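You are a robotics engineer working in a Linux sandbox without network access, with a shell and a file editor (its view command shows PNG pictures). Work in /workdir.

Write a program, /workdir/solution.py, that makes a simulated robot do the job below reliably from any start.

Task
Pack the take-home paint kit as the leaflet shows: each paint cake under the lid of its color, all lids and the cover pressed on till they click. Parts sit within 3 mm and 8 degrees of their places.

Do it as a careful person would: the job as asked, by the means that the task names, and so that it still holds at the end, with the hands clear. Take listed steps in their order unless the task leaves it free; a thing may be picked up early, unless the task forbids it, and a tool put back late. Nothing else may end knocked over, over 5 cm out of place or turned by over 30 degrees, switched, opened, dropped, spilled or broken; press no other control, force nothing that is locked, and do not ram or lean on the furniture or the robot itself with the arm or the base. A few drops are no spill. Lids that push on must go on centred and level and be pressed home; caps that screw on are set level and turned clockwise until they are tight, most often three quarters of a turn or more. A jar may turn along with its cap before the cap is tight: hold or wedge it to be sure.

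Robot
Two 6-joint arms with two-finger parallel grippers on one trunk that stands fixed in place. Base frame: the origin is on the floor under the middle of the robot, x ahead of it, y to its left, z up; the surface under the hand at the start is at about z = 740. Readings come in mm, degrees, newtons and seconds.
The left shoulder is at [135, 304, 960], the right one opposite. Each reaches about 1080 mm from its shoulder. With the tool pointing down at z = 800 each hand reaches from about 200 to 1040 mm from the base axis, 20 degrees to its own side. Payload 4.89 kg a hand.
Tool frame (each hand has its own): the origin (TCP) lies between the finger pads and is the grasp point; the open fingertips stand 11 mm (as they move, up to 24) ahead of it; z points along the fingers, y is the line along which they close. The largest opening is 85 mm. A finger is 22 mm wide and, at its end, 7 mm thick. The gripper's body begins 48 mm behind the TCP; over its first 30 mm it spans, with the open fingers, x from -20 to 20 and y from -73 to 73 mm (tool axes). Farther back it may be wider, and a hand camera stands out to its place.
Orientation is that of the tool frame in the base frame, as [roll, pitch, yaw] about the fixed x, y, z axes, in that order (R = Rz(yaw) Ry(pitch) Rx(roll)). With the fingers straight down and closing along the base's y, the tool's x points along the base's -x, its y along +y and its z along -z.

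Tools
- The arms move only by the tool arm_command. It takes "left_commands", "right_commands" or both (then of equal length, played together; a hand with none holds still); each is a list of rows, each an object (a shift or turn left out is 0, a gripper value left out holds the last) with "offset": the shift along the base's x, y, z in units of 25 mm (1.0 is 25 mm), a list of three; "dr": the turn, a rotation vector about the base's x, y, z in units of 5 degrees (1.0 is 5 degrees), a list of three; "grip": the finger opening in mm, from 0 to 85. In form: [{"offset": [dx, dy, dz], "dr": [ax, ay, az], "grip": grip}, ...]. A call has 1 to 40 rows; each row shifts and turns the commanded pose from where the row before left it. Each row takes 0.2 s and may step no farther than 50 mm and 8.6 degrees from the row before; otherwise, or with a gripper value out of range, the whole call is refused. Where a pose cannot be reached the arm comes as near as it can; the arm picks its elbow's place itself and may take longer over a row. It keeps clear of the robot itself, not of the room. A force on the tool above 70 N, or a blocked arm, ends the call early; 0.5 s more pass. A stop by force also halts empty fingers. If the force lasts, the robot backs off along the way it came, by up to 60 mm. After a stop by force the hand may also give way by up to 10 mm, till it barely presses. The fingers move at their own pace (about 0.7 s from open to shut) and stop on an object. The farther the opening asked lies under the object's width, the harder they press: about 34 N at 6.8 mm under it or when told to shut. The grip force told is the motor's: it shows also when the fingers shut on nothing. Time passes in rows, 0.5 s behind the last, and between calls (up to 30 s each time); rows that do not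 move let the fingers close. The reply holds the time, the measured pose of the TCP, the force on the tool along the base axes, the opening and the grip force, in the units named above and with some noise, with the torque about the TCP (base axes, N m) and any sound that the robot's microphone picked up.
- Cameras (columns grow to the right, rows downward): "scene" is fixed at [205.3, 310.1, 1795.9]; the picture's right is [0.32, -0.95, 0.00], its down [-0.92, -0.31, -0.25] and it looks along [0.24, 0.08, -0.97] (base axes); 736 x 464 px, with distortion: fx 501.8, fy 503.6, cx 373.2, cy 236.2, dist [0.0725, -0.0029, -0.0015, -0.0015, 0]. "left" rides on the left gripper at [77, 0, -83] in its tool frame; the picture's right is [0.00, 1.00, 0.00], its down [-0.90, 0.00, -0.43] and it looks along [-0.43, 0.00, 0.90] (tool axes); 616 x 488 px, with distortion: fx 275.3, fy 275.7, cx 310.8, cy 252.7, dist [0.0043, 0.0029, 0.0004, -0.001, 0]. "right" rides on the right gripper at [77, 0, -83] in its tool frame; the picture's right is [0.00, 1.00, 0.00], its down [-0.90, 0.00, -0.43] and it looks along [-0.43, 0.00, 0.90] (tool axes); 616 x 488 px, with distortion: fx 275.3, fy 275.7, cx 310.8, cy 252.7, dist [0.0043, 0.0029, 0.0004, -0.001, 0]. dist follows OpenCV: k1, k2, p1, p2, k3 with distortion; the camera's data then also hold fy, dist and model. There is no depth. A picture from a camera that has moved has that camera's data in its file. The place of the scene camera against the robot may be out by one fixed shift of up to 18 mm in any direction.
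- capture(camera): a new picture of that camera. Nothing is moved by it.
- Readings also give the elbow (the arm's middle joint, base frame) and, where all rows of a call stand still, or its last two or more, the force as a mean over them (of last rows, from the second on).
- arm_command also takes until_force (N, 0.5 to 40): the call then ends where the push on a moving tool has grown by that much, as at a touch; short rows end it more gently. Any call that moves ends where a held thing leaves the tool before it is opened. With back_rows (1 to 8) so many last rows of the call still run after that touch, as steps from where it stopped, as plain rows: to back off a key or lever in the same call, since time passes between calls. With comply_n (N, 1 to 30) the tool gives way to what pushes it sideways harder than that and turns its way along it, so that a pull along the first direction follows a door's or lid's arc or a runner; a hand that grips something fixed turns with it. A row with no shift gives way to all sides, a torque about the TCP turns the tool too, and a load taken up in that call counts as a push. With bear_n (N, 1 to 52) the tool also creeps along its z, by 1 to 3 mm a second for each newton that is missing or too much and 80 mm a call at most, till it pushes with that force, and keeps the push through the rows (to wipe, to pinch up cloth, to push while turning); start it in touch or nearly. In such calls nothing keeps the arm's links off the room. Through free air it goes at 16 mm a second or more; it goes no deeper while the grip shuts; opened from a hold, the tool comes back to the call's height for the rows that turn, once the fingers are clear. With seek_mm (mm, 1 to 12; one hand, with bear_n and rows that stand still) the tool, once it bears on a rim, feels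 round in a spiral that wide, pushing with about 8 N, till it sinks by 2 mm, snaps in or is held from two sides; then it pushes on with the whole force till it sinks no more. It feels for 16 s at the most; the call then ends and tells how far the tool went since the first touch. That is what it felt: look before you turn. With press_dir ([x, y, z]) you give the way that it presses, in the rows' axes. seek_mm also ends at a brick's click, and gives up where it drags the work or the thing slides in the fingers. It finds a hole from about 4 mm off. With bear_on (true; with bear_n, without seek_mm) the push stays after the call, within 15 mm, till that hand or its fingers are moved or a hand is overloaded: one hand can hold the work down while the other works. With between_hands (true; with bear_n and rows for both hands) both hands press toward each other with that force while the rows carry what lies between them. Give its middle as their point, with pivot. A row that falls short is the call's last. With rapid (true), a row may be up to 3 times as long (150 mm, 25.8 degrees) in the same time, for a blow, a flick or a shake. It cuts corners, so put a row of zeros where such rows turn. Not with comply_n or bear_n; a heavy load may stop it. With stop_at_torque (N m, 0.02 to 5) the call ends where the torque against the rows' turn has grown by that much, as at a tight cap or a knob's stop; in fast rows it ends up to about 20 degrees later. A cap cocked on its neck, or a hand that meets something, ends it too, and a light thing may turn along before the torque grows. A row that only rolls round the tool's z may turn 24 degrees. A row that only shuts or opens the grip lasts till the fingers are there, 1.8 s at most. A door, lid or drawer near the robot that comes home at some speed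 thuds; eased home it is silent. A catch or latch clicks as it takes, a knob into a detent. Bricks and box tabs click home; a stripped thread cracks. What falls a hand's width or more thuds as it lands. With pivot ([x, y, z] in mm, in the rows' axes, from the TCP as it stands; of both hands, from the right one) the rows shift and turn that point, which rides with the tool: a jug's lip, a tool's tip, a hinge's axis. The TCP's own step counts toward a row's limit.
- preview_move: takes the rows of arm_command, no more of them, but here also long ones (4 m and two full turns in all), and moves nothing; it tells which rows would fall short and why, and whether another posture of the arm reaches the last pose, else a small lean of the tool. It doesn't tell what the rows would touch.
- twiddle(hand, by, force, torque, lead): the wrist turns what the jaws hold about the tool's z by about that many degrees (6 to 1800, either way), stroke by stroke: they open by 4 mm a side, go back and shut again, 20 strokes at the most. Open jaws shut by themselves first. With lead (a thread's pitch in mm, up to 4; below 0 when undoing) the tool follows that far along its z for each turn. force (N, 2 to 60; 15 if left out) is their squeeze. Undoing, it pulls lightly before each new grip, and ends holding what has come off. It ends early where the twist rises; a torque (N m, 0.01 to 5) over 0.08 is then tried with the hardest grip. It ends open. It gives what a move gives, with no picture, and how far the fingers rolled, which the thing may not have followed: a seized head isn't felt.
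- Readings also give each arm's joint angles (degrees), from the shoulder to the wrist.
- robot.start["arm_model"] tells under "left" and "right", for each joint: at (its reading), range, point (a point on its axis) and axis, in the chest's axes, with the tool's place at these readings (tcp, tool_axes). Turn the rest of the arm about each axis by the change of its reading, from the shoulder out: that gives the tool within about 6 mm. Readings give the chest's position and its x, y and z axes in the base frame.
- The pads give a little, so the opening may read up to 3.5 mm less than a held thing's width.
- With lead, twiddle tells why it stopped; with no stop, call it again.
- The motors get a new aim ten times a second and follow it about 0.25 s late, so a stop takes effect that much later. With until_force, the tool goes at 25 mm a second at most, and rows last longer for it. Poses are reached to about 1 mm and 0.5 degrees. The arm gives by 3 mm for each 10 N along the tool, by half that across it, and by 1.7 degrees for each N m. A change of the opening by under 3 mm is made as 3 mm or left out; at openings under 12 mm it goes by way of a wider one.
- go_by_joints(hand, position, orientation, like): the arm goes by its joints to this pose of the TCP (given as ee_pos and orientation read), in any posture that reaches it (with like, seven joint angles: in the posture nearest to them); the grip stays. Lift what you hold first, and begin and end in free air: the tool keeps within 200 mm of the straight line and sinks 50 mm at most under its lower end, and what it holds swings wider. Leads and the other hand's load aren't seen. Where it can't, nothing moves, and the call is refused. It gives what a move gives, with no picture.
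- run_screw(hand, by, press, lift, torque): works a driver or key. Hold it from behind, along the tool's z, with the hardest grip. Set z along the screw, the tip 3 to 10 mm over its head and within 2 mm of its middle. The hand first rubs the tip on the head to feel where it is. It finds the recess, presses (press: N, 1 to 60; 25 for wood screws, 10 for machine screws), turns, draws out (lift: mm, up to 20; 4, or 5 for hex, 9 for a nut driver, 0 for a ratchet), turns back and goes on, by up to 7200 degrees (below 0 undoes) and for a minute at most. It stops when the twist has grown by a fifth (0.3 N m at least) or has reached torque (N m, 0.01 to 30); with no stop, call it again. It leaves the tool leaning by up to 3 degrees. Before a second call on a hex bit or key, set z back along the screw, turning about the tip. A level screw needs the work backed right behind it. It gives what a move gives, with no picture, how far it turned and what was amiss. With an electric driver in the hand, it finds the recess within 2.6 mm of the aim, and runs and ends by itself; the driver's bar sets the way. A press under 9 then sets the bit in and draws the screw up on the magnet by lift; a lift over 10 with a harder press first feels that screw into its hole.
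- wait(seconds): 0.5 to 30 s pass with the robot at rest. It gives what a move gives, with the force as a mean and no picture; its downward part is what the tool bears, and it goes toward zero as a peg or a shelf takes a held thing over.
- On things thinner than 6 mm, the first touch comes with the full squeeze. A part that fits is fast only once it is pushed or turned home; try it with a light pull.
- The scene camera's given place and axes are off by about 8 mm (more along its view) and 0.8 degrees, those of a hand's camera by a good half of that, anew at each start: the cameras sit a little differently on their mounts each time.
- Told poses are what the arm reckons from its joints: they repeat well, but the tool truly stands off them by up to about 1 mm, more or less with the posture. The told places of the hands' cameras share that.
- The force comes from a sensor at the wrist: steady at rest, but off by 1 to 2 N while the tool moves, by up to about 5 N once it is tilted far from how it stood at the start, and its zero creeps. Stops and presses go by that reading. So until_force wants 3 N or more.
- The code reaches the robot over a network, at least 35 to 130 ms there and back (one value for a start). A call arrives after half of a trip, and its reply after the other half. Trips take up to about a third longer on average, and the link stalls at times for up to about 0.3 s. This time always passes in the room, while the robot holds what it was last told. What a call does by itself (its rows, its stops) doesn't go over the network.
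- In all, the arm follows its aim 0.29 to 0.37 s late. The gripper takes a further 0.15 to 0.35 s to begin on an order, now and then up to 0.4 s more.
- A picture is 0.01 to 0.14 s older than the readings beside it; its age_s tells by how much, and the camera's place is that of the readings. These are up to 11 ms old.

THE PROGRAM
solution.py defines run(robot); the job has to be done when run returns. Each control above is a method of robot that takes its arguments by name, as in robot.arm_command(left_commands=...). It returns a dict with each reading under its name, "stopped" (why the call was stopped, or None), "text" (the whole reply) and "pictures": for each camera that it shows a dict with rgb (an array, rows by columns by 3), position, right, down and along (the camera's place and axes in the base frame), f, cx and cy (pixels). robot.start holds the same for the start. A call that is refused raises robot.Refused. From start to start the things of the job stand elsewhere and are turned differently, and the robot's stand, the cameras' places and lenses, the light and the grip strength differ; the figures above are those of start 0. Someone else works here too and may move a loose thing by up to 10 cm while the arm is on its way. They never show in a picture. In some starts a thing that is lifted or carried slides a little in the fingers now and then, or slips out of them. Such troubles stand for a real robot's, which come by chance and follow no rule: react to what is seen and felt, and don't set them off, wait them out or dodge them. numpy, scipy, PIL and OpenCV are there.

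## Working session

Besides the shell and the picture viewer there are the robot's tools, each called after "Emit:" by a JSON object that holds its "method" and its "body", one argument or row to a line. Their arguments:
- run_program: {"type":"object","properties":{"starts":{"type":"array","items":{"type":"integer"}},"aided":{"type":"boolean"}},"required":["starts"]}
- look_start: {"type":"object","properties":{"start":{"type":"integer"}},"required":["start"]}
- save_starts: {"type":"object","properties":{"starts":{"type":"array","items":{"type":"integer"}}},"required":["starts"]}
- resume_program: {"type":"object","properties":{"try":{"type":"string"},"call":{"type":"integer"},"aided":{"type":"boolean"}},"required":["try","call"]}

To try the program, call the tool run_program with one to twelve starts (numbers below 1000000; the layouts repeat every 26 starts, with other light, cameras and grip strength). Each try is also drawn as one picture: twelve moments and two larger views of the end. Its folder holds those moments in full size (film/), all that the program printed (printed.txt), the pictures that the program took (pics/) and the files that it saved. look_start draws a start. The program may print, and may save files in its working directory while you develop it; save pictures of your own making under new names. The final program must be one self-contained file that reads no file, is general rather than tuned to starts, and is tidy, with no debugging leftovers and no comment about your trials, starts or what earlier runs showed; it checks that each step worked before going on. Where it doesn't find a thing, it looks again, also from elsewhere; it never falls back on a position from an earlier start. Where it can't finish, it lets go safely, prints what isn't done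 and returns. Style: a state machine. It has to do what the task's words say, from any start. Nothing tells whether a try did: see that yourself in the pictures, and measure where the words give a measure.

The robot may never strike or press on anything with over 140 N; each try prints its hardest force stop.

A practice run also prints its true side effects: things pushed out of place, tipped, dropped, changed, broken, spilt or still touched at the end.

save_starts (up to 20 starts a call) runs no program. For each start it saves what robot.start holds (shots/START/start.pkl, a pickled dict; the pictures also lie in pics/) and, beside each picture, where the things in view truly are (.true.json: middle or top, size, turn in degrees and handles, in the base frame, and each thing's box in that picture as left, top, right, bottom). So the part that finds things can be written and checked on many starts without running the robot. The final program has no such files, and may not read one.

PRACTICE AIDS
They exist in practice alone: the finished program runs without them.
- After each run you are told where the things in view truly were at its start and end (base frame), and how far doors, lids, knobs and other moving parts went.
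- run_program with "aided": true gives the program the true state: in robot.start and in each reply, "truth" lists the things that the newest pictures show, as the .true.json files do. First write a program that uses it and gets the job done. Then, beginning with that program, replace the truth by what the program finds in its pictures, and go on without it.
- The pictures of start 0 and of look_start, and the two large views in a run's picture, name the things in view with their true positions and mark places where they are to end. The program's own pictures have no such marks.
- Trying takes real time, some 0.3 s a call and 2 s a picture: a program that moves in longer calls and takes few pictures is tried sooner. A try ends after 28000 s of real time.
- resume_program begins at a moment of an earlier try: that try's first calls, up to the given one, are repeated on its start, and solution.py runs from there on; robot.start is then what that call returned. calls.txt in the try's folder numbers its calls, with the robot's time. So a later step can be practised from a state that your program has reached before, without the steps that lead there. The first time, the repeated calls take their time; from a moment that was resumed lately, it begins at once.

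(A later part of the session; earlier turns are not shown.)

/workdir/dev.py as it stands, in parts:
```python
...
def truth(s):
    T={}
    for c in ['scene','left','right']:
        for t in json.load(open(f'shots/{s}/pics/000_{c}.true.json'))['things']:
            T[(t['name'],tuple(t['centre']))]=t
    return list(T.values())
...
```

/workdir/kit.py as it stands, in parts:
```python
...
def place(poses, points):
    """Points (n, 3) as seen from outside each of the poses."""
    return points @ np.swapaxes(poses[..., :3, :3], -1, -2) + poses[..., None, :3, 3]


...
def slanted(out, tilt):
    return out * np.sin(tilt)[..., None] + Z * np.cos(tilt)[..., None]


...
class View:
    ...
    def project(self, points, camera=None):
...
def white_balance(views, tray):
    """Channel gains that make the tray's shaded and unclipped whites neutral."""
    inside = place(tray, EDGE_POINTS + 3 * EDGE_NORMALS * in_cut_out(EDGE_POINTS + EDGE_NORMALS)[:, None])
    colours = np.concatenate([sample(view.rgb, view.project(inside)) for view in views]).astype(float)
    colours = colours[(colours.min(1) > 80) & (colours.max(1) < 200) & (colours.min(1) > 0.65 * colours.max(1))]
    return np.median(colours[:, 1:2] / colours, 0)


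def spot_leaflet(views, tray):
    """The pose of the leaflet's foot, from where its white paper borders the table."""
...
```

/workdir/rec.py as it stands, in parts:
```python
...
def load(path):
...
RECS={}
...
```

```bash
cd /workdir && cat src/d_view.py src/e_fit.py
```

```text
# ------------------------------------------------------------------ pictures

@dataclass
class Lens:
    """What is learnt about a camera: how it sits on its mount and its colour cast."""
    mount: np.ndarray = field(default_factory=lambda: np.zeros(6))
    gain: np.ndarray = field(default_factory=lambda: np.ones(3))
    calibrated: bool = False


class View:
    """A picture with the camera that took it."""

    def __init__(self, picture, lens, tool=None, opening=WIDE):
        self.rgb = np.asarray(picture["rgb"], np.uint8)
        self.lens, self.tool, self.opening = lens, tool, opening
        self.told = frame(*(np.asarray(picture[k], float) for k in ("right", "down", "along", "position")))
        self.focal = np.array([picture["f"], picture.get("fy", picture["f"])])
        self.centre = np.array([picture["cx"], picture["cy"]])
        self.distortion = np.asarray(picture.get("dist", np.zeros(5)), float)
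        self.camera = self.mounted(lens.mount)

    def mounted(self, mount):
        return self.told @ pose(mount[:3], mount[3:])

    def project(self, points, camera=None):
        camera = self.camera if camera is None else camera
        local = (points - origin(camera)) @ camera[:3, :3]
        x, y = np.moveaxis(np.clip(local[..., :2] / np.maximum(local[..., 2:], 1), -3, 3), -1, 0)
        k1, k2, p1, p2, k3 = self.distortion
        r2 = x * x + y * y
        radial = 1 + r2 * (k1 + r2 * (k2 + r2 * k3))
        bent = [x * radial + 2 * p1 * x * y + p2 * (r2 + 2 * x * x), y * radial + 2 * p2 * x * y + p1 * (r2 + 2 * y * y)]
        return np.stack(bent, -1) * self.focal + self.centre

    def meet(self, pixel, z):
        """Where the ray through a pixel meets the level z."""
        flat = cv2.undistortPoints(((pixel - self.centre) / self.focal).reshape(1, 1, 2), np.eye(3), self.distortion)
        ray = self.camera[:3, :3] @ np.append(flat, 1)
        return origin(self.camera) + np.multiply.outer((z - origin(self.camera)[2]) / min(ray[2], -1e-3), ray)

    @cached_property
    def grey(self):
        return self.rgb.astype(np.float32).mean(2)

    @cached_property
    def balanced(self):
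        return cv2.GaussianBlur(self.rgb * self.lens.gain.astype(np.float32), None, 0.6)

    def hidden(self, pieces=()):
        """A mask of the picture's border, the fingers and further convex pieces."""
        mask = np.ones(self.rgb.shape[:2], np.float32)
        mask[2:-2, 2:-2] = 0
        if self.tool is not None:
            for extent in finger_boxes(self.opening):
                fill(mask, self.project(place(self.tool, box(*extent))), 1, 2 if self.lens.calibrated else 22)
        for piece in pieces:
            fill(mask, self.project(piece), 1, 2)
        return mask


def sample(image, pixels, outside=0):
    """Interpolate a picture at an array of pixel positions."""
    flat = np.asarray(pixels, np.float32).reshape(-1, pixels.shape[-2], 2)
    values = cv2.remap(image, flat, None, cv2.INTER_LINEAR, borderValue=outside)
    return values.reshape(pixels.shape[:-1] + image.shape[2:])


def peaks(values, positions):
    """Place and height of the peak in each row, between the samples."""
    rows, best = np.arange(len(values)), np.clip(values.argmax(1), 1, len(positions) - 2)
    before, top, after = (values[rows, best + k] for k in (-1, 0, 1))
    part = np.clip(0.5 * (before - after) / np.minimum(before - 2 * top + after, -1e-6), -1, 1)
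    return positions[best] + part * (positions[1] - positions[0]), top


# ------------------------------------------------------------ finding the tray

def spot_tray(view, centre, span, cell, yaws):
    """The best match (score, pose) of the tray's pattern around a place on the table."""
    def grid(a, b):
        xs, ys = (np.arange(-round(half / cell), round(half / cell) + 1) * cell for half in (a, b))
        return np.stack(np.meshgrid(xs, ys, [0.0], indexing="ij"), -1)[:, :, 0]

    cells = grid(TRAY_HALF[0] + 15, TRAY_HALF[1] + 15)
    pattern = np.where((abs(cells[..., :2]) < TRAY_HALF).all(-1), 1 - 0.5 * in_cut_out(cells), 0.2)
    pattern = cv2.GaussianBlur(pattern.astype(np.float32), None, 0.8)
    area = grid(span, span)
    centre = np.append(centre[:2], TABLE_Z - TABLE)
    pixels = view.project(area + centre)
    hidden = sample(view.hidden(), pixels, 1) > 0.5
    flat = np.where(hidden, np.median(view.grey), sample(view.grey, pixels)).astype(np.float32)
    flat += 4 * (np.indices(flat.shape).sum(0) % 2)  # keeps blank areas from matching anything
    best = (0, None)
    for yaw in yaws:
        spin = cv2.getRotationMatrix2D(((len(flat) - 1) / 2,) * 2, -yaw, 1)
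        image = cv2.warpAffine(flat, spin, flat.shape, flags=cv2.INTER_NEAREST, borderMode=cv2.BORDER_REFLECT)
        _, score, _, (j, i) = cv2.minMaxLoc(cv2.matchTemplate(image, pattern, cv2.TM_CCOEFF_NORMED))
        if score > best[0]:
            best = (score, pose(centre, yaw * Z) @ pose(area[i, j] - cells[0, 0]))
    return best


def tray_marks(view, tray, reach, hidden):
    """Edges of the tray in a picture: points in its frame, their pixels and the edges' normals."""
    pixels = view.project(place(tray, EDGE_POINTS))
    along = unit(view.project(place(tray, EDGE_POINTS + 0.2 * np.cross(Z, EDGE_NORMALS))) - pixels)
    normals = np.stack([-along[:, 1], along[:, 0]], 1)
    steps = np.arange(-reach - 1, reach + 1.1, 0.5)
    probes = pixels[:, None] + steps[:, None] * normals[:, None]
    profile = sum(sample(view.grey, probes + k * along[:, None]) for k in (-1, 0, 1)) / 3
    white = np.percentile(profile[:, 0], 75)
    drop = (profile[:, :-4] - profile[:, 4:]) / (white + 1) * (profile[:, :-4] > 0.72 * white)
    offset, strength = peaks(np.minimum(drop, 0.15 + 0.2 * drop), steps[2:-2])
    clear = sample(hidden, probes, 1).max(1) < 0.5
    good = clear & (strength > 0.06)
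    return EDGE_POINTS[good], (pixels + offset[:, None] * normals)[good], normals[good]


def mark_errors(view, tray, marks, camera=None):
    points, pixels, normals = marks
    return np.sum((view.project(place(tray, points), camera) - pixels) * normals, 1)


def fit_tray(view, tray, doubt, reaches, cover=()):
    """Refine the tray's pose on one picture; returns it with the edges that agree."""
    hidden, nudge = view.hidden(cover), np.zeros(6)
    for reach in reaches:
        marks = tray_marks(view, nudged(tray, nudge), reach, hidden)
        nudge = least_squares(lambda v: np.append(mark_errors(view, nudged(tray, v), marks), v / doubt),
                              nudge, loss="cauchy", f_scale=reach / 5, ftol=1e-3).x
    tray = nudged(tray, nudge)
    agree = abs(mark_errors(view, tray, marks)) < 0.8
    return tray, tuple(m[agree] for m in marks)


def calibrate(views, tray, cover=()):
    """Find from several pictures of the tray both its pose and how the camera is mounted."""
    seen = []
    for view in views:
        _, rough = spot_tray(view, origin(tray), 165, 1.5, heading(tray[:3, 0]) + np.arange(-2, 2.1, 1))
        if rough is not None:
            _, marks = fit_tray(view, rough, np.array([9, 9, 9, 1, 1, 3]), (5, 3, 2, 2), cover)
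            if len(marks[0]) > 80:
                seen.append((view, marks))
    if len(seen) < 4:
        raise Setback("too few good pictures of the tray")

    def unpack(v):
        return pose(v[:3], v[3] * Z), v[4:]

    def errors(v):
        tray, mount = unpack(v)
        found = [mark_errors(view, tray, marks, view.mounted(mount)) / 3 for view, marks in seen]
        return np.concatenate(found + [mount / [40, 40, 40, 4, 4, 4], [(v[2] - TABLE_Z + TABLE) / 8]])

    start = np.concatenate([origin(tray), [heading(tray[:3, 0])], np.zeros(6)])
    result = least_squares(errors, start, loss="soft_l1", f_scale=0.15, x_scale="jac", ftol=1e-6)
    if np.median(abs(result.fun)) * 3 > 0.8:
        raise Setback("the pictures of the tray disagree")
    return unpack(result.x)


def white_balance(views, tray):
    """Channel gains that make the tray's shaded and unclipped whites neutral."""
    inside = place(tray, EDGE_POINTS + 3 * EDGE_NORMALS * in_cut_out(EDGE_POINTS + EDGE_NORMALS)[:, None])
    colours = np.concatenate([sample(view.rgb, view.project(inside)) for view in views]).astype(float)
    colours = colours[(colours.min(1) > 80) & (colours.max(1) < 200) & (colours.min(1) > 0.65 * colours.max(1))]
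    return np.median(colours[:, 1:2] / colours, 0)


def spot_leaflet(views, tray):
    """The pose of the leaflet's foot, from where its white paper borders the table."""
    up = slanted(X, np.radians(LEAFLET_LEAN))
    sides = [(s * LEAFLET_HALF * Y + h * up, -s * Y) for s in (-1, 1) for h in range(10, 130, 8)]
    foot = [(y * Y, up) for y in np.linspace(-0.95, 0.95, 30) * LEAFLET_HALF]
    border, inward = np.moveaxis(np.array(sides + foot), 1, 0)
    probes = np.concatenate([border + 5 * inward, border - 5 * inward])
    maps = [(view, cv2.blur(likeness(view.balanced, "white"), (3, 3)) - 0.5, view.hidden()) for view in views]
    best = np.array([185.0, 0, 0])
    for spans, steps in (((56, 140, 12), (8, 10, 2)), ((6, 8, 1.5), (2, 2, 0.5))):
        options = best + np.array(list(product(*(np.arange(-a, a + 0.1, b) for a, b in zip(spans, steps)))))
        feet = tray @ pose(options * (1, 1, 0) + TABLE * Z, options * Z)
        score = 0
        for view, white, hidden in maps:
            pixels = view.project(place(feet, probes))
            inside, outside = np.split(sample(white, pixels) * (sample(hidden, pixels, 1) < 0.5), 2, axis=1)
            score = score + (inside - outside).sum(1)
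        best = options[score.argmax()]
    return feet[score.argmax()]


# ----------------------------------------------------------- finding the parts

def likeness(colours, name, slack=0):
    """How much white-balanced colours (rows, columns, 3) look like a named one, from 0 to 1."""
    hue, saturation, value = np.moveaxis(cv2.cvtColor(colours.astype(np.float32), cv2.COLOR_RGB2HSV), -1, 0)
    middle, tolerance, least, most = COLOURS[name]
    ramps = [(tolerance + slack + 4 - abs((hue - middle + 180) % 360 - 180)) / 5, (saturation - least) / 0.1 + 0.5,
             (most + slack / 40 - saturation) / 0.06 + 0.5, (value - (110 if name == "white" else 28)) / 15]
    return np.clip(ramps, 0, 1).prod(0)


def outline(view, part, piece, at):
    """Visible points of a piece's outline, in the base frame, and its outward normals in the picture."""
    pixels = view.project(place(at, piece.points)).astype(np.float32)
    ring = cv2.convexHull(pixels, returnPoints=False).ravel()
    sides = pixels[np.roll(ring, -1)] - pixels[ring]
    run = np.cumsum(length(sides))
    count = int(np.clip(run[-1] / 3, 4, 64))
    marks = (np.arange(count) + 0.5) * run[-1] / count
    side = np.searchsorted(run, marks)
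    share = ((run[side] - marks) / length(sides[side]))[:, None]
    points = share * piece.points[ring[side]] + (1 - share) * piece.points[np.roll(ring, -1)[side]]
    eye = (origin(view.camera) - origin(at)) @ at[:3, :3]
    seen = np.ones(count, bool)
    for other in part.pieces:
        if other is not piece and other.opaque:
            seen &= ~other.hides(points, eye)
    return place(at, points[seen]), unit(sides[side[seen]][:, ::-1] * (1, -1))


def part_marks(view, part, at, reach, hidden):
    """For points on a part's outline: how its pose moves them, where the edge lies, how clear it is."""
    found = [np.zeros((0, 8))]
    steps = np.arange(-reach - 2, reach + 2.1, 0.5)
    for piece in part.pieces:
        points, normals = outline(view, part, piece, at) if piece.colour else ((), ())
        if not len(points):
            continue
        pixels = view.project(points[:, None] + np.vstack([np.zeros(3), 0.1 * np.eye(3)]))
        slopes = np.sum((pixels[:, 1:] - pixels[:, :1]) * normals[:, None], -1) * 10
        probes = pixels[:, :1] + steps[:, None] * normals[:, None]
        colours = sample(view.balanced, probes)
        alike = likeness(colours, piece.colour, 3)
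        total = colours.sum(-1, keepdims=True) + 300
        shade = np.concatenate([colours / total, 0.1 * np.log(total)], -1)
        change = length(shade[:, 6:-2] - shade[:, 2:-6]) / 0.055
        gate = np.maximum(alike[:, :-8], alike[:, 1:-7]) * (1 - 0.85 * alike[:, 8:])
        nearness = 1 - 0.3 * (steps[4:-4] / reach) ** 2
        rough, clarity = peaks(np.minimum(change, 0.7 + 0.3 * np.sqrt(change)) * gate * nearness, steps[4:-4])
        offset, _ = peaks(change * (abs(steps[4:-4] - rough[:, None]) < 1.3), steps[4:-4])
        marks = np.column_stack([slopes, np.radians(np.cross(points - origin(at), slopes)), offset, clarity.clip(0, 1)])
        found.append(marks[sample(hidden, probes[:, abs(steps) <= 2], 1).max(1) < 0.5])
    return np.concatenate(found)


def fit_part(part, sights, start, doubt, reaches):
    """Refine a part's pose on (view, hidden mask) pairs; returns it and the share of the outline that agrees.

    doubt tells how far the start may be off: six spreads or their covariance.
    """
    doubt = np.asarray(doubt, float)
    trust = np.diag(doubt**-2) if doubt.ndim == 1 else np.linalg.inv(doubt)
    at = start
    for reach in reaches:
        marks = np.concatenate([part_marks(view, part, at, reach, hidden) for view, hidden in sights])
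        slopes, offsets, clarity = marks[:, :6], marks[:, 6], marks[:, 7]
        step, drift = np.zeros(6), gap(start, at)
        for scale in np.geomspace(reach, reach / 4, 5):
            weighted = slopes.T * clarity / (1 + ((slopes @ step - offsets) / scale) ** 2)
            step = np.linalg.solve(weighted @ slopes + trust, weighted @ offsets - trust @ drift)
        at = nudged(at, step)
    agree = np.minimum(1, 3 * clarity) * np.exp(-((slopes @ step - offsets) / 1.0) ** 2)
    return at, agree.sum() / (len(agree) + 8)


def stances(part):
    """Turns in which a part may be found: at rest, or leaning on an edge."""
    found = []
    for up in part.stances:
        span = 360 / (part.fold or 360) if abs(up[2]) > 0.5 else 360
        found += [turned(Z, yaw) @ swung(up, Z) for yaw in np.arange(0, span, 15 if part.long else 30)]
    if not part.long:
        spins = (0, 30, 60) if part.fold else (0,)
        found += [turned(Z, yaw) @ turned(X, 32) @ turned(Z, spin) for yaw in range(0, 360, 60) for spin in spins]
    return found


def levelled(part, at, within):
    """The pose turned into the nearest stance, or None if none is that near."""
    up = at[2, :3]
    sides = [X, Y, -X, -Y] if part.fold else [unit(up * (1, 1, 0) + 1e-6 * X)]
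    nearest = min([Z, -Z] + sides, key=lambda way: angle(way, up))
    return at @ swung(nearest, up) if angle(nearest, up) < within else None


class Survey:
    """Pictures of the table, searched for parts."""

    CELL = 3.0

    def __init__(self, views, tray, leaflet, packed):
        self.tray, self.leaflet = tray, np.concatenate(leaflet)
        self.ground = Terrain([place(tray, piece) for piece in FIXTURES])
        self.known = [place(tray, stand) for stand in STANDS] + packed
        self.sights = [(view, view.hidden(self.known)) for view in views]
        self.levels = {}

    @staticmethod
    def merit(view, hidden, points):
        """How well a picture shows the points: the nearer and steeper, the better."""
        rays = origin(view.camera) - points
        seen = sample(hidden, view.project(points), 1) < 0.5
        return seen * (300 / length(rays).clip(170)) ** 2 * unit(rays)[..., 2].clip(0) ** 2

    def level(self, height):
        """A grid at some height over the ground, and each picture's colours and weights on it."""
        if height not in self.levels:
            xs, ys = np.arange(-275, 260, self.CELL), np.arange(-560, 560, self.CELL)
            cells = place(self.tray, np.stack(np.meshgrid(xs, ys, [0.0], indexing="ij"), -1)[:, :, 0])
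            cells[..., 2] = cv2.GaussianBlur(self.ground.height(cells), None, 4) + height
            colours = [sample(view.balanced, view.project(cells)) for view, _ in self.sights]
            weights = [self.merit(view, view.hidden(self.known + [self.leaflet]), cells) for view, _ in self.sights]
            self.levels[height] = cells, colours, weights / (np.sum(weights, 0) + 0.01)
        return self.levels[height]

    def spots(self, part):
        """Places on the ground where the colours suit a part, best first."""
        height = 57 if part.name == "cover" else 12
        cells, colours, weights = self.level(height)

        def votes(colour, spread):
            alike = sum(w * likeness(c, colour) for w, c in zip(weights, colours))
            return cv2.GaussianBlur(alike, None, spread / self.CELL)

        main, *others = dict.fromkeys(piece.colour for piece in part.pieces if piece.colour)
        score = votes(main, 18 if part.long else 8)
        if main == "wood" and others:
            score *= np.minimum(1, 0.25 + 12 * sum(votes(colour, 14) for colour in others))
        tops = np.argwhere((score == cv2.dilate(score, np.ones((7, 7)))) & (score > 0.06))
        return [cells[i, j] - height * Z for i, j in sorted(tops, key=lambda top: -score[tuple(top)])]

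    def best_sights(self, point, count=4):
        around = point + box((-12, 12), (-12, 12), (0, 0), 12)
        merits = np.array([self.merit(view, hidden, around) for view, hidden in self.sights])
        merits = merits.min(1) + 0.3 * merits.mean(1)
        return [self.sights[i] for i in np.argsort(-merits)[:count] if merits[i] > max(0.03, 0.1 * merits.max())]

    def refine(self, part, at):
        """Fit a part near a pose; one that seems to rest flat is taken to do so."""
        sights = self.best_sights(place(at, part.points).mean(0) + 10 * Z)
        if not sights:
            return at, np.nan
        at, agreement = fit_part(part, sights, at, (9, 9, 9, 30, 30, 30), (6, 4, 2, 2))
        flat = levelled(part, at, 14)
        if flat is not None:
            ground = self.ground.height(place(flat, 0.7 * part.points)).max()
            flat[2, 3] = ground + part.depth(flat)
            if abs(flat[2, 3] - at[2, 3]) < 5:
                rest = fit_part(part, sights, flat, (9, 9, 0.01, 0.01, 0.01, 30), (4, 2, 2))
                if rest[1] > 0.8 * agreement:
                    return rest[0], max(rest[1], agreement)
        return at, agreement

    def locate(self, part, taken):
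        """The best (pose, agreement) for a part, away from the points in taken."""
        best = (None, 0)
        free = [spot for spot in self.spots(part) if all(length((spot - point)[:2]) > 16 for point in taken)]
        for spot in free[:5]:
            sights = self.best_sights(spot + 12 * Z, 3)
            fits = []
            for turn in stances(part) if sights else ():
                middle = turn[:3, :3] @ part.pieces[0].points.mean(0) * (part.long, part.long, 0)
                start = shifted(turn, spot - middle + part.depth(turn) * Z)
                fits.append(fit_part(part, sights, start, (6, 6, 4, 12, 12, 12), (11, 6, 3)))
            for at, _ in sorted(fits, key=lambda fit: -fit[1])[:3]:
                best = max(best, self.refine(part, at), key=lambda fit: fit[1])
            if best[1] > 0.7:
                break
        return best
```

```bash
cd /workdir && cat rec.py t6.py t7.py dev.py sheet.py tails/survey.py; ls tails runs shots/0 shots/0/pics
```

```text
import pickle,glob,numpy as np,cv2
from kit import *
from sheet import sheet
np.set_printoptions(suppress=True,linewidth=200,precision=2)
def load(path):
    d=pickle.load(open(path,'rb')); lens=Lens(d['mount'],calibrated=True)
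    V=[]
    for r in d['rec']:
        v=View(r['pic'],lens,r['tool'],r['opening']); v.tag=r['tag']; v.truth=r['truth']; V.append(v)
    T={}
    for v in V:
        tr=v.truth or []
        for t in (tr['things'] if isinstance(tr,dict) else tr): T[(t['name'],tuple(np.round(t['centre'])))]=t
    return d['tray'],V,list(T.values())
RECS={}
for p in sorted(glob.glob('/workdir/runs/*/rec.pkl')):
    import os
    if os.path.getsize(p)>15e6: RECS[int(p.split('start')[1].split('/')[0])]=p
def ortho(v,T,xr,yr,z,res):
    xs=np.arange(xr[1],xr[0],-res); ys=np.arange(yr[1],yr[0],-res)
    P=np.stack(np.meshgrid(xs,ys,[z],indexing='ij'),-1)[:,:,0]
    uv=v.project(place(T,P.reshape(-1,3))).reshape(P.shape[:2]+(2,)).astype(np.float32)
    return cv2.remap(v.rgb,uv,None,cv2.INTER_CUBIC)[:,:,::-1].copy()
from rec import *
import sys,time
def draw(v,part,at,im):
    for p in part.pieces:
        if p.colour:
            P,n=outline(v,part,p,at)
            for u in v.project(P): cv2.circle(im,tuple(np.round(u*2+.5).astype(int)),1,(255,255,255),-1)
def tname(p): return p.name.split()[-1]
if __name__=='__main__':
  found={}
  for s in map(int,sys.argv[1:]):
    tray,V,T=load(RECS[s]); V[0].lens.gain=white_balance(V[1:9],tray)
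    t0=time.time(); foot=spot_leaflet([V[-1]],tray); f=np.linalg.inv(tray)@foot; t1=time.time()
    S=Survey(V[:-1],tray,[place(foot,p) for p in leaflet_stand(LEAFLET_HALF)],[])
    print(s,V[0].lens.gain,origin(f),heading(f[:3,0]).round(1),(lambda g:(origin(g)[:2],heading(g[:3,0]).round(1)))(np.linalg.inv(tray)@spot_leaflet(V[9:-1],tray)),round(t1-t0,1),round(time.time()-t1,1))
    taken=[]; o=[]
    for p in kit():
        t0=time.time(); at,sc=S.locate(p,taken) if p.name!='house' else S.refine(p,tray@HOLDER@pose(20*Z))
        if at is None: o.append(p.name+' NONE'); continue
        if sc>.6: taken.append(origin(at))
        c=origin(at)-(24*Z if p.name=='cover' else 0)
        tt=min([t for t in T if tname(p) in t['name']],key=lambda t:length(c-t['centre']),default=None)
        tilt=angle(at[:3,2],Z); e=c-tt['centre'] if tt else np.zeros(3)
        found[s,p.name]=at
        if tt and length(e)>20: e*=0
        if not(sc>.68 and length(e)<3.3 and (not tt or abs(min(tilt,180-tilt)-(tt['tilt'] if p.name not in('stick','brush') else 90-tt['tilt']))<3)): o.append('%-12s %.2f [%5.1f %5.1f %5.1f] %3d/%3d %.1fs'%(p.name,sc,*e,tilt,tt['tilt'] if tt else -1,time.time()-t0))
    for i in range(0,len(o),3): print('  '+' | '.join(o[i:i+3]))
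    found[s,'tray']=tray; found[s,'foot']=foot
  pickle.dump(found,open('found.pkl','wb'))
from rec import *
import sys
def crop(v,part,at,size,px=310,draws=True):
    c=origin(at); uv=v.project(c[None])[0]; k=px/(size*275/((c-origin(v.camera))@v.camera[:3,2]))
    M=np.array([[k,0,px/2-k*uv[0]],[0,k,px/2-k*uv[1]]]); im=cv2.warpAffine(v.rgb[:,:,::-1],M,(px,px),flags=cv2.INTER_CUBIC)
    im=(255*(im/255.)**.75).astype(np.uint8)
    for p in part.pieces:
        if p.clear: 
            Q=v.project(place(at,p.points))*k+M[:,2]
            for i in range(8):
                for j in range(i):
                    if (p.points[i]!=p.points[j]).sum()==1: cv2.line(im,tuple(Q[i].astype(int)),tuple(Q[j].astype(int)),(0,0,255),1)
            continue
        P,n=outline(v,part,p,at)
        for u in v.project(P): cv2.circle(im,tuple(np.round(u*k+M[:,2]).astype(int)),1,(255,255,255),-1)
    return im
def flat_cases(name,starts):
    K={p.name:p for p in kit()}
    for s in starts:
        tray,V,T=load(RECS[s]); V[0].lens.gain=white_balance(V[1:9],tray)
        for t in T:
            if name in t['name'] and t['tilt']==0:
                c=np.array(t['centre'])+(origin(tray)[2]-770)*Z
                at=pose(c,t['yaw']*Z)
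                if name in('brush','stick'): at=at@turned(Y,90)
                if name=='cover': at=shifted(at,24*Z)
                W=[v for v in V[:-1] if sample(v.hidden(),v.project(origin(at)+box((-20,20),(-20,20),(0,0))),1).max()<.5]
                W.sort(key=lambda v:length(origin(v.camera)-c)); W=W[:5]
                cands=[p for n,p in K.items() if name in n]
                fits=[(fit_part(p,[(v,v.hidden()) for v in W],at,(2,2,.1,.01,.01,3),(4,3,2,2)),p) for p in cands]
                (at,sc),p=max(fits,key=lambda f:f[0][1])
                yield s,p,at,sc,W
if __name__=='__main__':
    I=[]
    for name,size in(('lid',55),('dauber',60),('stamp',60),('house',70),('brush',135),('cover',100)):
        L=list(flat_cases(name,[1,3,6,9,10] if name!='lid' else [1,3])); L.sort(key=lambda c:length(origin(c[4][0].camera)-origin(c[2])))
        print(name,[round(c[3],2) for c in L])
        n=0
        for s,p,at,sc,W in L[:2]:
            for v in (W+W)[:3]: I.append(crop(v,p,at,size))
    sheet(I,'v/a.png',6)
import json,pickle,numpy as np,cv2
from sheet import sheet
def load_pic(path):
    d=json.load(open(path+'.json')); d={k:(np.array(v) if isinstance(v,list) else v) for k,v in d.items()}
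    d['rgb']=cv2.imread(path+'.png')[:,:,::-1].copy(); return d
def start(s): return pickle.load(open(f'shots/{s}/start.pkl','rb'))
def truth(s):
    T={}
    for c in ['scene','left','right']:
        for t in json.load(open(f'shots/{s}/pics/000_{c}.true.json'))['things']:
            T[(t['name'],tuple(t['centre']))]=t
    return list(T.values())
def proj(p,X):
    R=np.array([p['right'],p['down'],p['along']]); c=(X-p['position'])@R.T
    x=c[...,0]/c[...,2]; y=c[...,1]/c[...,2]; k1,k2,p1,p2,k3=p['dist']; r2=x*x+y*y
    s=1+k1*r2+k2*r2*r2+k3*r2**3
    return np.stack([p['f']*(x*s+2*p1*x*y+p2*(r2+2*x*x))+p['cx'],p['fy']*(y*s+p1*(r2+2*y*y)+2*p2*x*y)+p['cy']],-1)
def ortho(p,x0,x1,y0,y1,z,res):
    xs=np.arange(x1,x0,-res); ys=np.arange(y1,y0,-res)
    X=np.stack(list(np.meshgrid(xs,ys,indexing='ij'))+[np.full((len(xs),len(ys)),z)],-1)
    uv=proj(p,X).astype(np.float32)
    return cv2.remap(p['rgb'],uv[...,0],uv[...,1],cv2.INTER_CUBIC)
from scipy.spatial.transform import Rotation as Rot
def corr(p,c):
    A=np.array([p['right'],p['down'],p['along']]); q=dict(p); q['position']=p['position']+c[:3]@A
    A=Rot.from_rotvec(c[3:6],degrees=True).as_matrix()@A; q['right'],q['down'],q['along']=A
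    return q
def plane(p,o,u,v,ur,vr,res,grid=10,gamma=0.8):
    a=np.arange(ur[0],ur[1],res); b=np.arange(vr[1],vr[0],-res); B,A=np.meshgrid(b,a,indexing='ij')
    X=np.array(o)+A[...,None]*np.array(u)+B[...,None]*np.array(v)
    uv=proj(p,X).astype(np.float32); im=cv2.remap(p['rgb'],uv[...,0],uv[...,1],cv2.INTER_CUBIC)[:,:,::-1]
    im=(255*(im/255.)**gamma).astype(np.uint8).copy(); ov=im.copy()
    for t in range(int(np.ceil(ur[0]/grid)*grid),int(ur[1]),grid):
        c=int((t-ur[0])/res); cv2.line(ov,(c,0),(c,len(b)),(0,0,255),1); cv2.putText(im,str(t),(c-10,12),0,0.36,(255,255,0),1);cv2.putText(ov,str(t),(c-10,12),0,0.36,(255,255,0),1)
    for t in range(int(np.ceil(vr[0]/grid)*grid),int(vr[1]),grid):
        c=int((vr[1]-t)/res); cv2.line(ov,(0,c),(len(a),c),(0,0,255),1); cv2.putText(im,str(t),(0,c),0,0.36,(255,255,0),1);cv2.putText(ov,str(t),(0,c),0,0.36,(255,255,0),1)
    return cv2.addWeighted(im,.7,ov,.3,0)
import sys,cv2,numpy as np
def sheet(files,out,cols=3,scale=1.0,labels=None):
    ims=[cv2.imread(f) if isinstance(f,str) else f for f in files]
    ims=[cv2.resize(i,None,fx=scale,fy=scale,interpolation=cv2.INTER_CUBIC if scale>1 else cv2.INTER_AREA) for i in ims]
    h=max(i.shape[0] for i in ims); w=max(i.shape[1] for i in ims)
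    rows=(len(ims)+cols-1)//cols
    S=np.zeros((rows*h,cols*w,3),np.uint8)
    for k,i in enumerate(ims):
        if labels: cv2.putText(i,str(labels[k]),(5,20),0,0.6,(0,255,255),2)
        S[k//cols*h:k//cols*h+i.shape[0],k%cols*w:k%cols*w+i.shape[1]]=i
    cv2.imwrite(out,S)
import pickle,time,os
def run(robot):
    t0=time.time(); rec=[]; cap=robot.capture
    class R:
        def __getattr__(s,k): return getattr(robot,k)
        def capture(s,camera):
            r=cap(camera=camera); a=job.arms[camera=='right']
            rec.append(dict(pic=r['pictures'][camera],cam=camera,tool=a.tool,opening=a.opening,truth=r.get('truth'),tag=tag))
            return r
    job=Job(R()); tag='find'
    try:
        job.find_tray(); tag='cal'
        V=job.calibration_views()
        job.tray,job.arm.lens.mount=calibrate(V,job.tray); job.arm.lens.calibrated=True
        print(job.arm.side,origin(job.tray).round(2),heading(job.tray[:3,0]).round(2),job.arm.lens.mount.round(2),job.arm.readings['t'])
        tag='survey'; job.survey_views()
        tag='leaf'; job.view(place(job.tray,np.array([[260,-20,100.]]))[0],330,heading(job.tray[:3,0]),35)
    finally:
        pickle.dump(dict(rec=rec,tray=job.tray,mount=job.arm.lens.mount,side=job.arm.side),open('rec.pkl','wb'))
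        print('time',job.arm.readings['t'],round(time.time()-t0),time.strftime('%X',time.gmtime(t0)))
runs:
002_start1
004_start0
005_start0
006_start0
007_start0
008_start0
009_start0
010_start0
010_start14
011_start1
011_start10
011_start12
011_start14
011_start2
011_start3
011_start4
011_start5
011_start6
011_start7
011_start8
011_start9

shots/0:
pics
start.pkl

shots/0/pics:
000_left.json
000_left.png
000_left.true.json
000_right.json
000_right.png
000_right.true.json
000_scene.json
000_scene.png
000_scene.true.json

tails:
survey.py
```

View /workdir/start0/pics/000_scene.png

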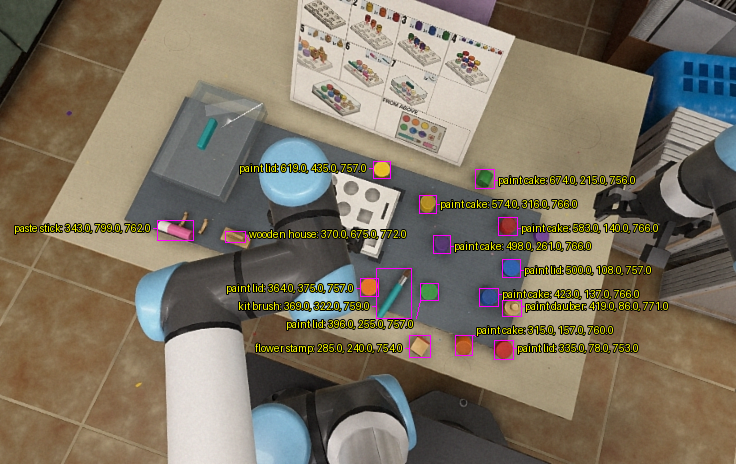

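```bash
cd /workdir && ls -t v | head -30; python - <<'E'
from rec import *
tray,V,T=load(RECS[1])
v=V[-1]
foot=spot_leaflet([v],tray) if (setattr(v.lens,'gain',white_balance(V[1:9],tray)) is None) else None
up=slanted(X,np.radians(30))
hs=np.arange(320,-5,-0.45); ys=np.arange(220,-220,-0.45)
P=hs[:,None,None]*up+ys[None,:,None]*Y
uv=v.project(place(foot,P.reshape(-1,3))).reshape(P.shape[:2]+(2,)).astype(np.float32)
cv2.imwrite('v/a.png',cv2.remap(v.rgb,uv,None,cv2.INTER_CUBIC)[:,:,::-1])
print(T[0])
E
python - <<'E'
import sys; sys.path.insert(0,'/workdir')
import os; os.chdir('/workdir')
import dev,collections
for s in range(26):
    T=dev.truth(s)
    print(s,' '.join('%s:%d@%d'%(t['name'].split()[-1],t['tilt'],t['centre'][2]) for t in T if t.get('tilt',0)>2))
E
```

```text
a.png
b.png
c.png
leaf.png
sc2.png
sc1.png
sc0.png
{'name': 'paint cake', 'centre': [541.0, 243.0, 766.0], 'size': [32.0, 32.0, 28.0], 'yaw': -10.0, 'tilt': 0, 'foot_top_z': [752.0, 780.0]}
0 cake:30@760 cake:90@756 stamp:90@754 lid:28@753
1 cake:29@759 stamp:26@763 brush:14@758
2 cake:90@756
3 cake:90@756 cake:90@756 cake:30@759 lid:32@754
4 stamp:90@754 lid:34@754
5 cake:90@756 dauber:31@764 lid:26@752
6 cake:90@756 cake:90@756 lid:37@755 lid:33@754
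7 cake:90@756 cake:29@759 lid:34@754 lid:34@754
8 cake:31@759 lid:30@753 lid:25@752
9 cake:30@759 cake:90@756 cake:90@756 lid:36@755
10 cake:29@759 cake:90@756 brush:109@748 stick:16@760 lid:25@752 lid:35@754
11 cake:90@756 cake:30@759 lid:34@754
12 cake:29@759
13 stamp:90@754 lid:27@753
14 cake:29@759 brush:18@759 lid:30@753 lid:25@752
15 cake:90@756 cake:90@756 stamp:90@754 brush:113@760
16 cake:30@759 cake:90@756 lid:30@754
17 cake:90@756 stamp:90@754 lid:38@755 lid:31@754
18 cake:30@759 stamp:28@763 brush:14@758 lid:32@754 lid:34@754
19 cake:90@756 stick:116@762 lid:25@752
20 cake:90@756 cake:32@760 brush:6@765 lid:25@752
21 cake:90@756 cake:32@760 brush:11@757 lid:30@753
22 cake:90@756 stamp:90@754 brush:161@747
23 cake:90@756 dauber:30@764 lid:27@753
24 cake:90@756 dauber:90@756 lid:27@753
25 cake:90@756 cake:90@756 lid:34@755
```

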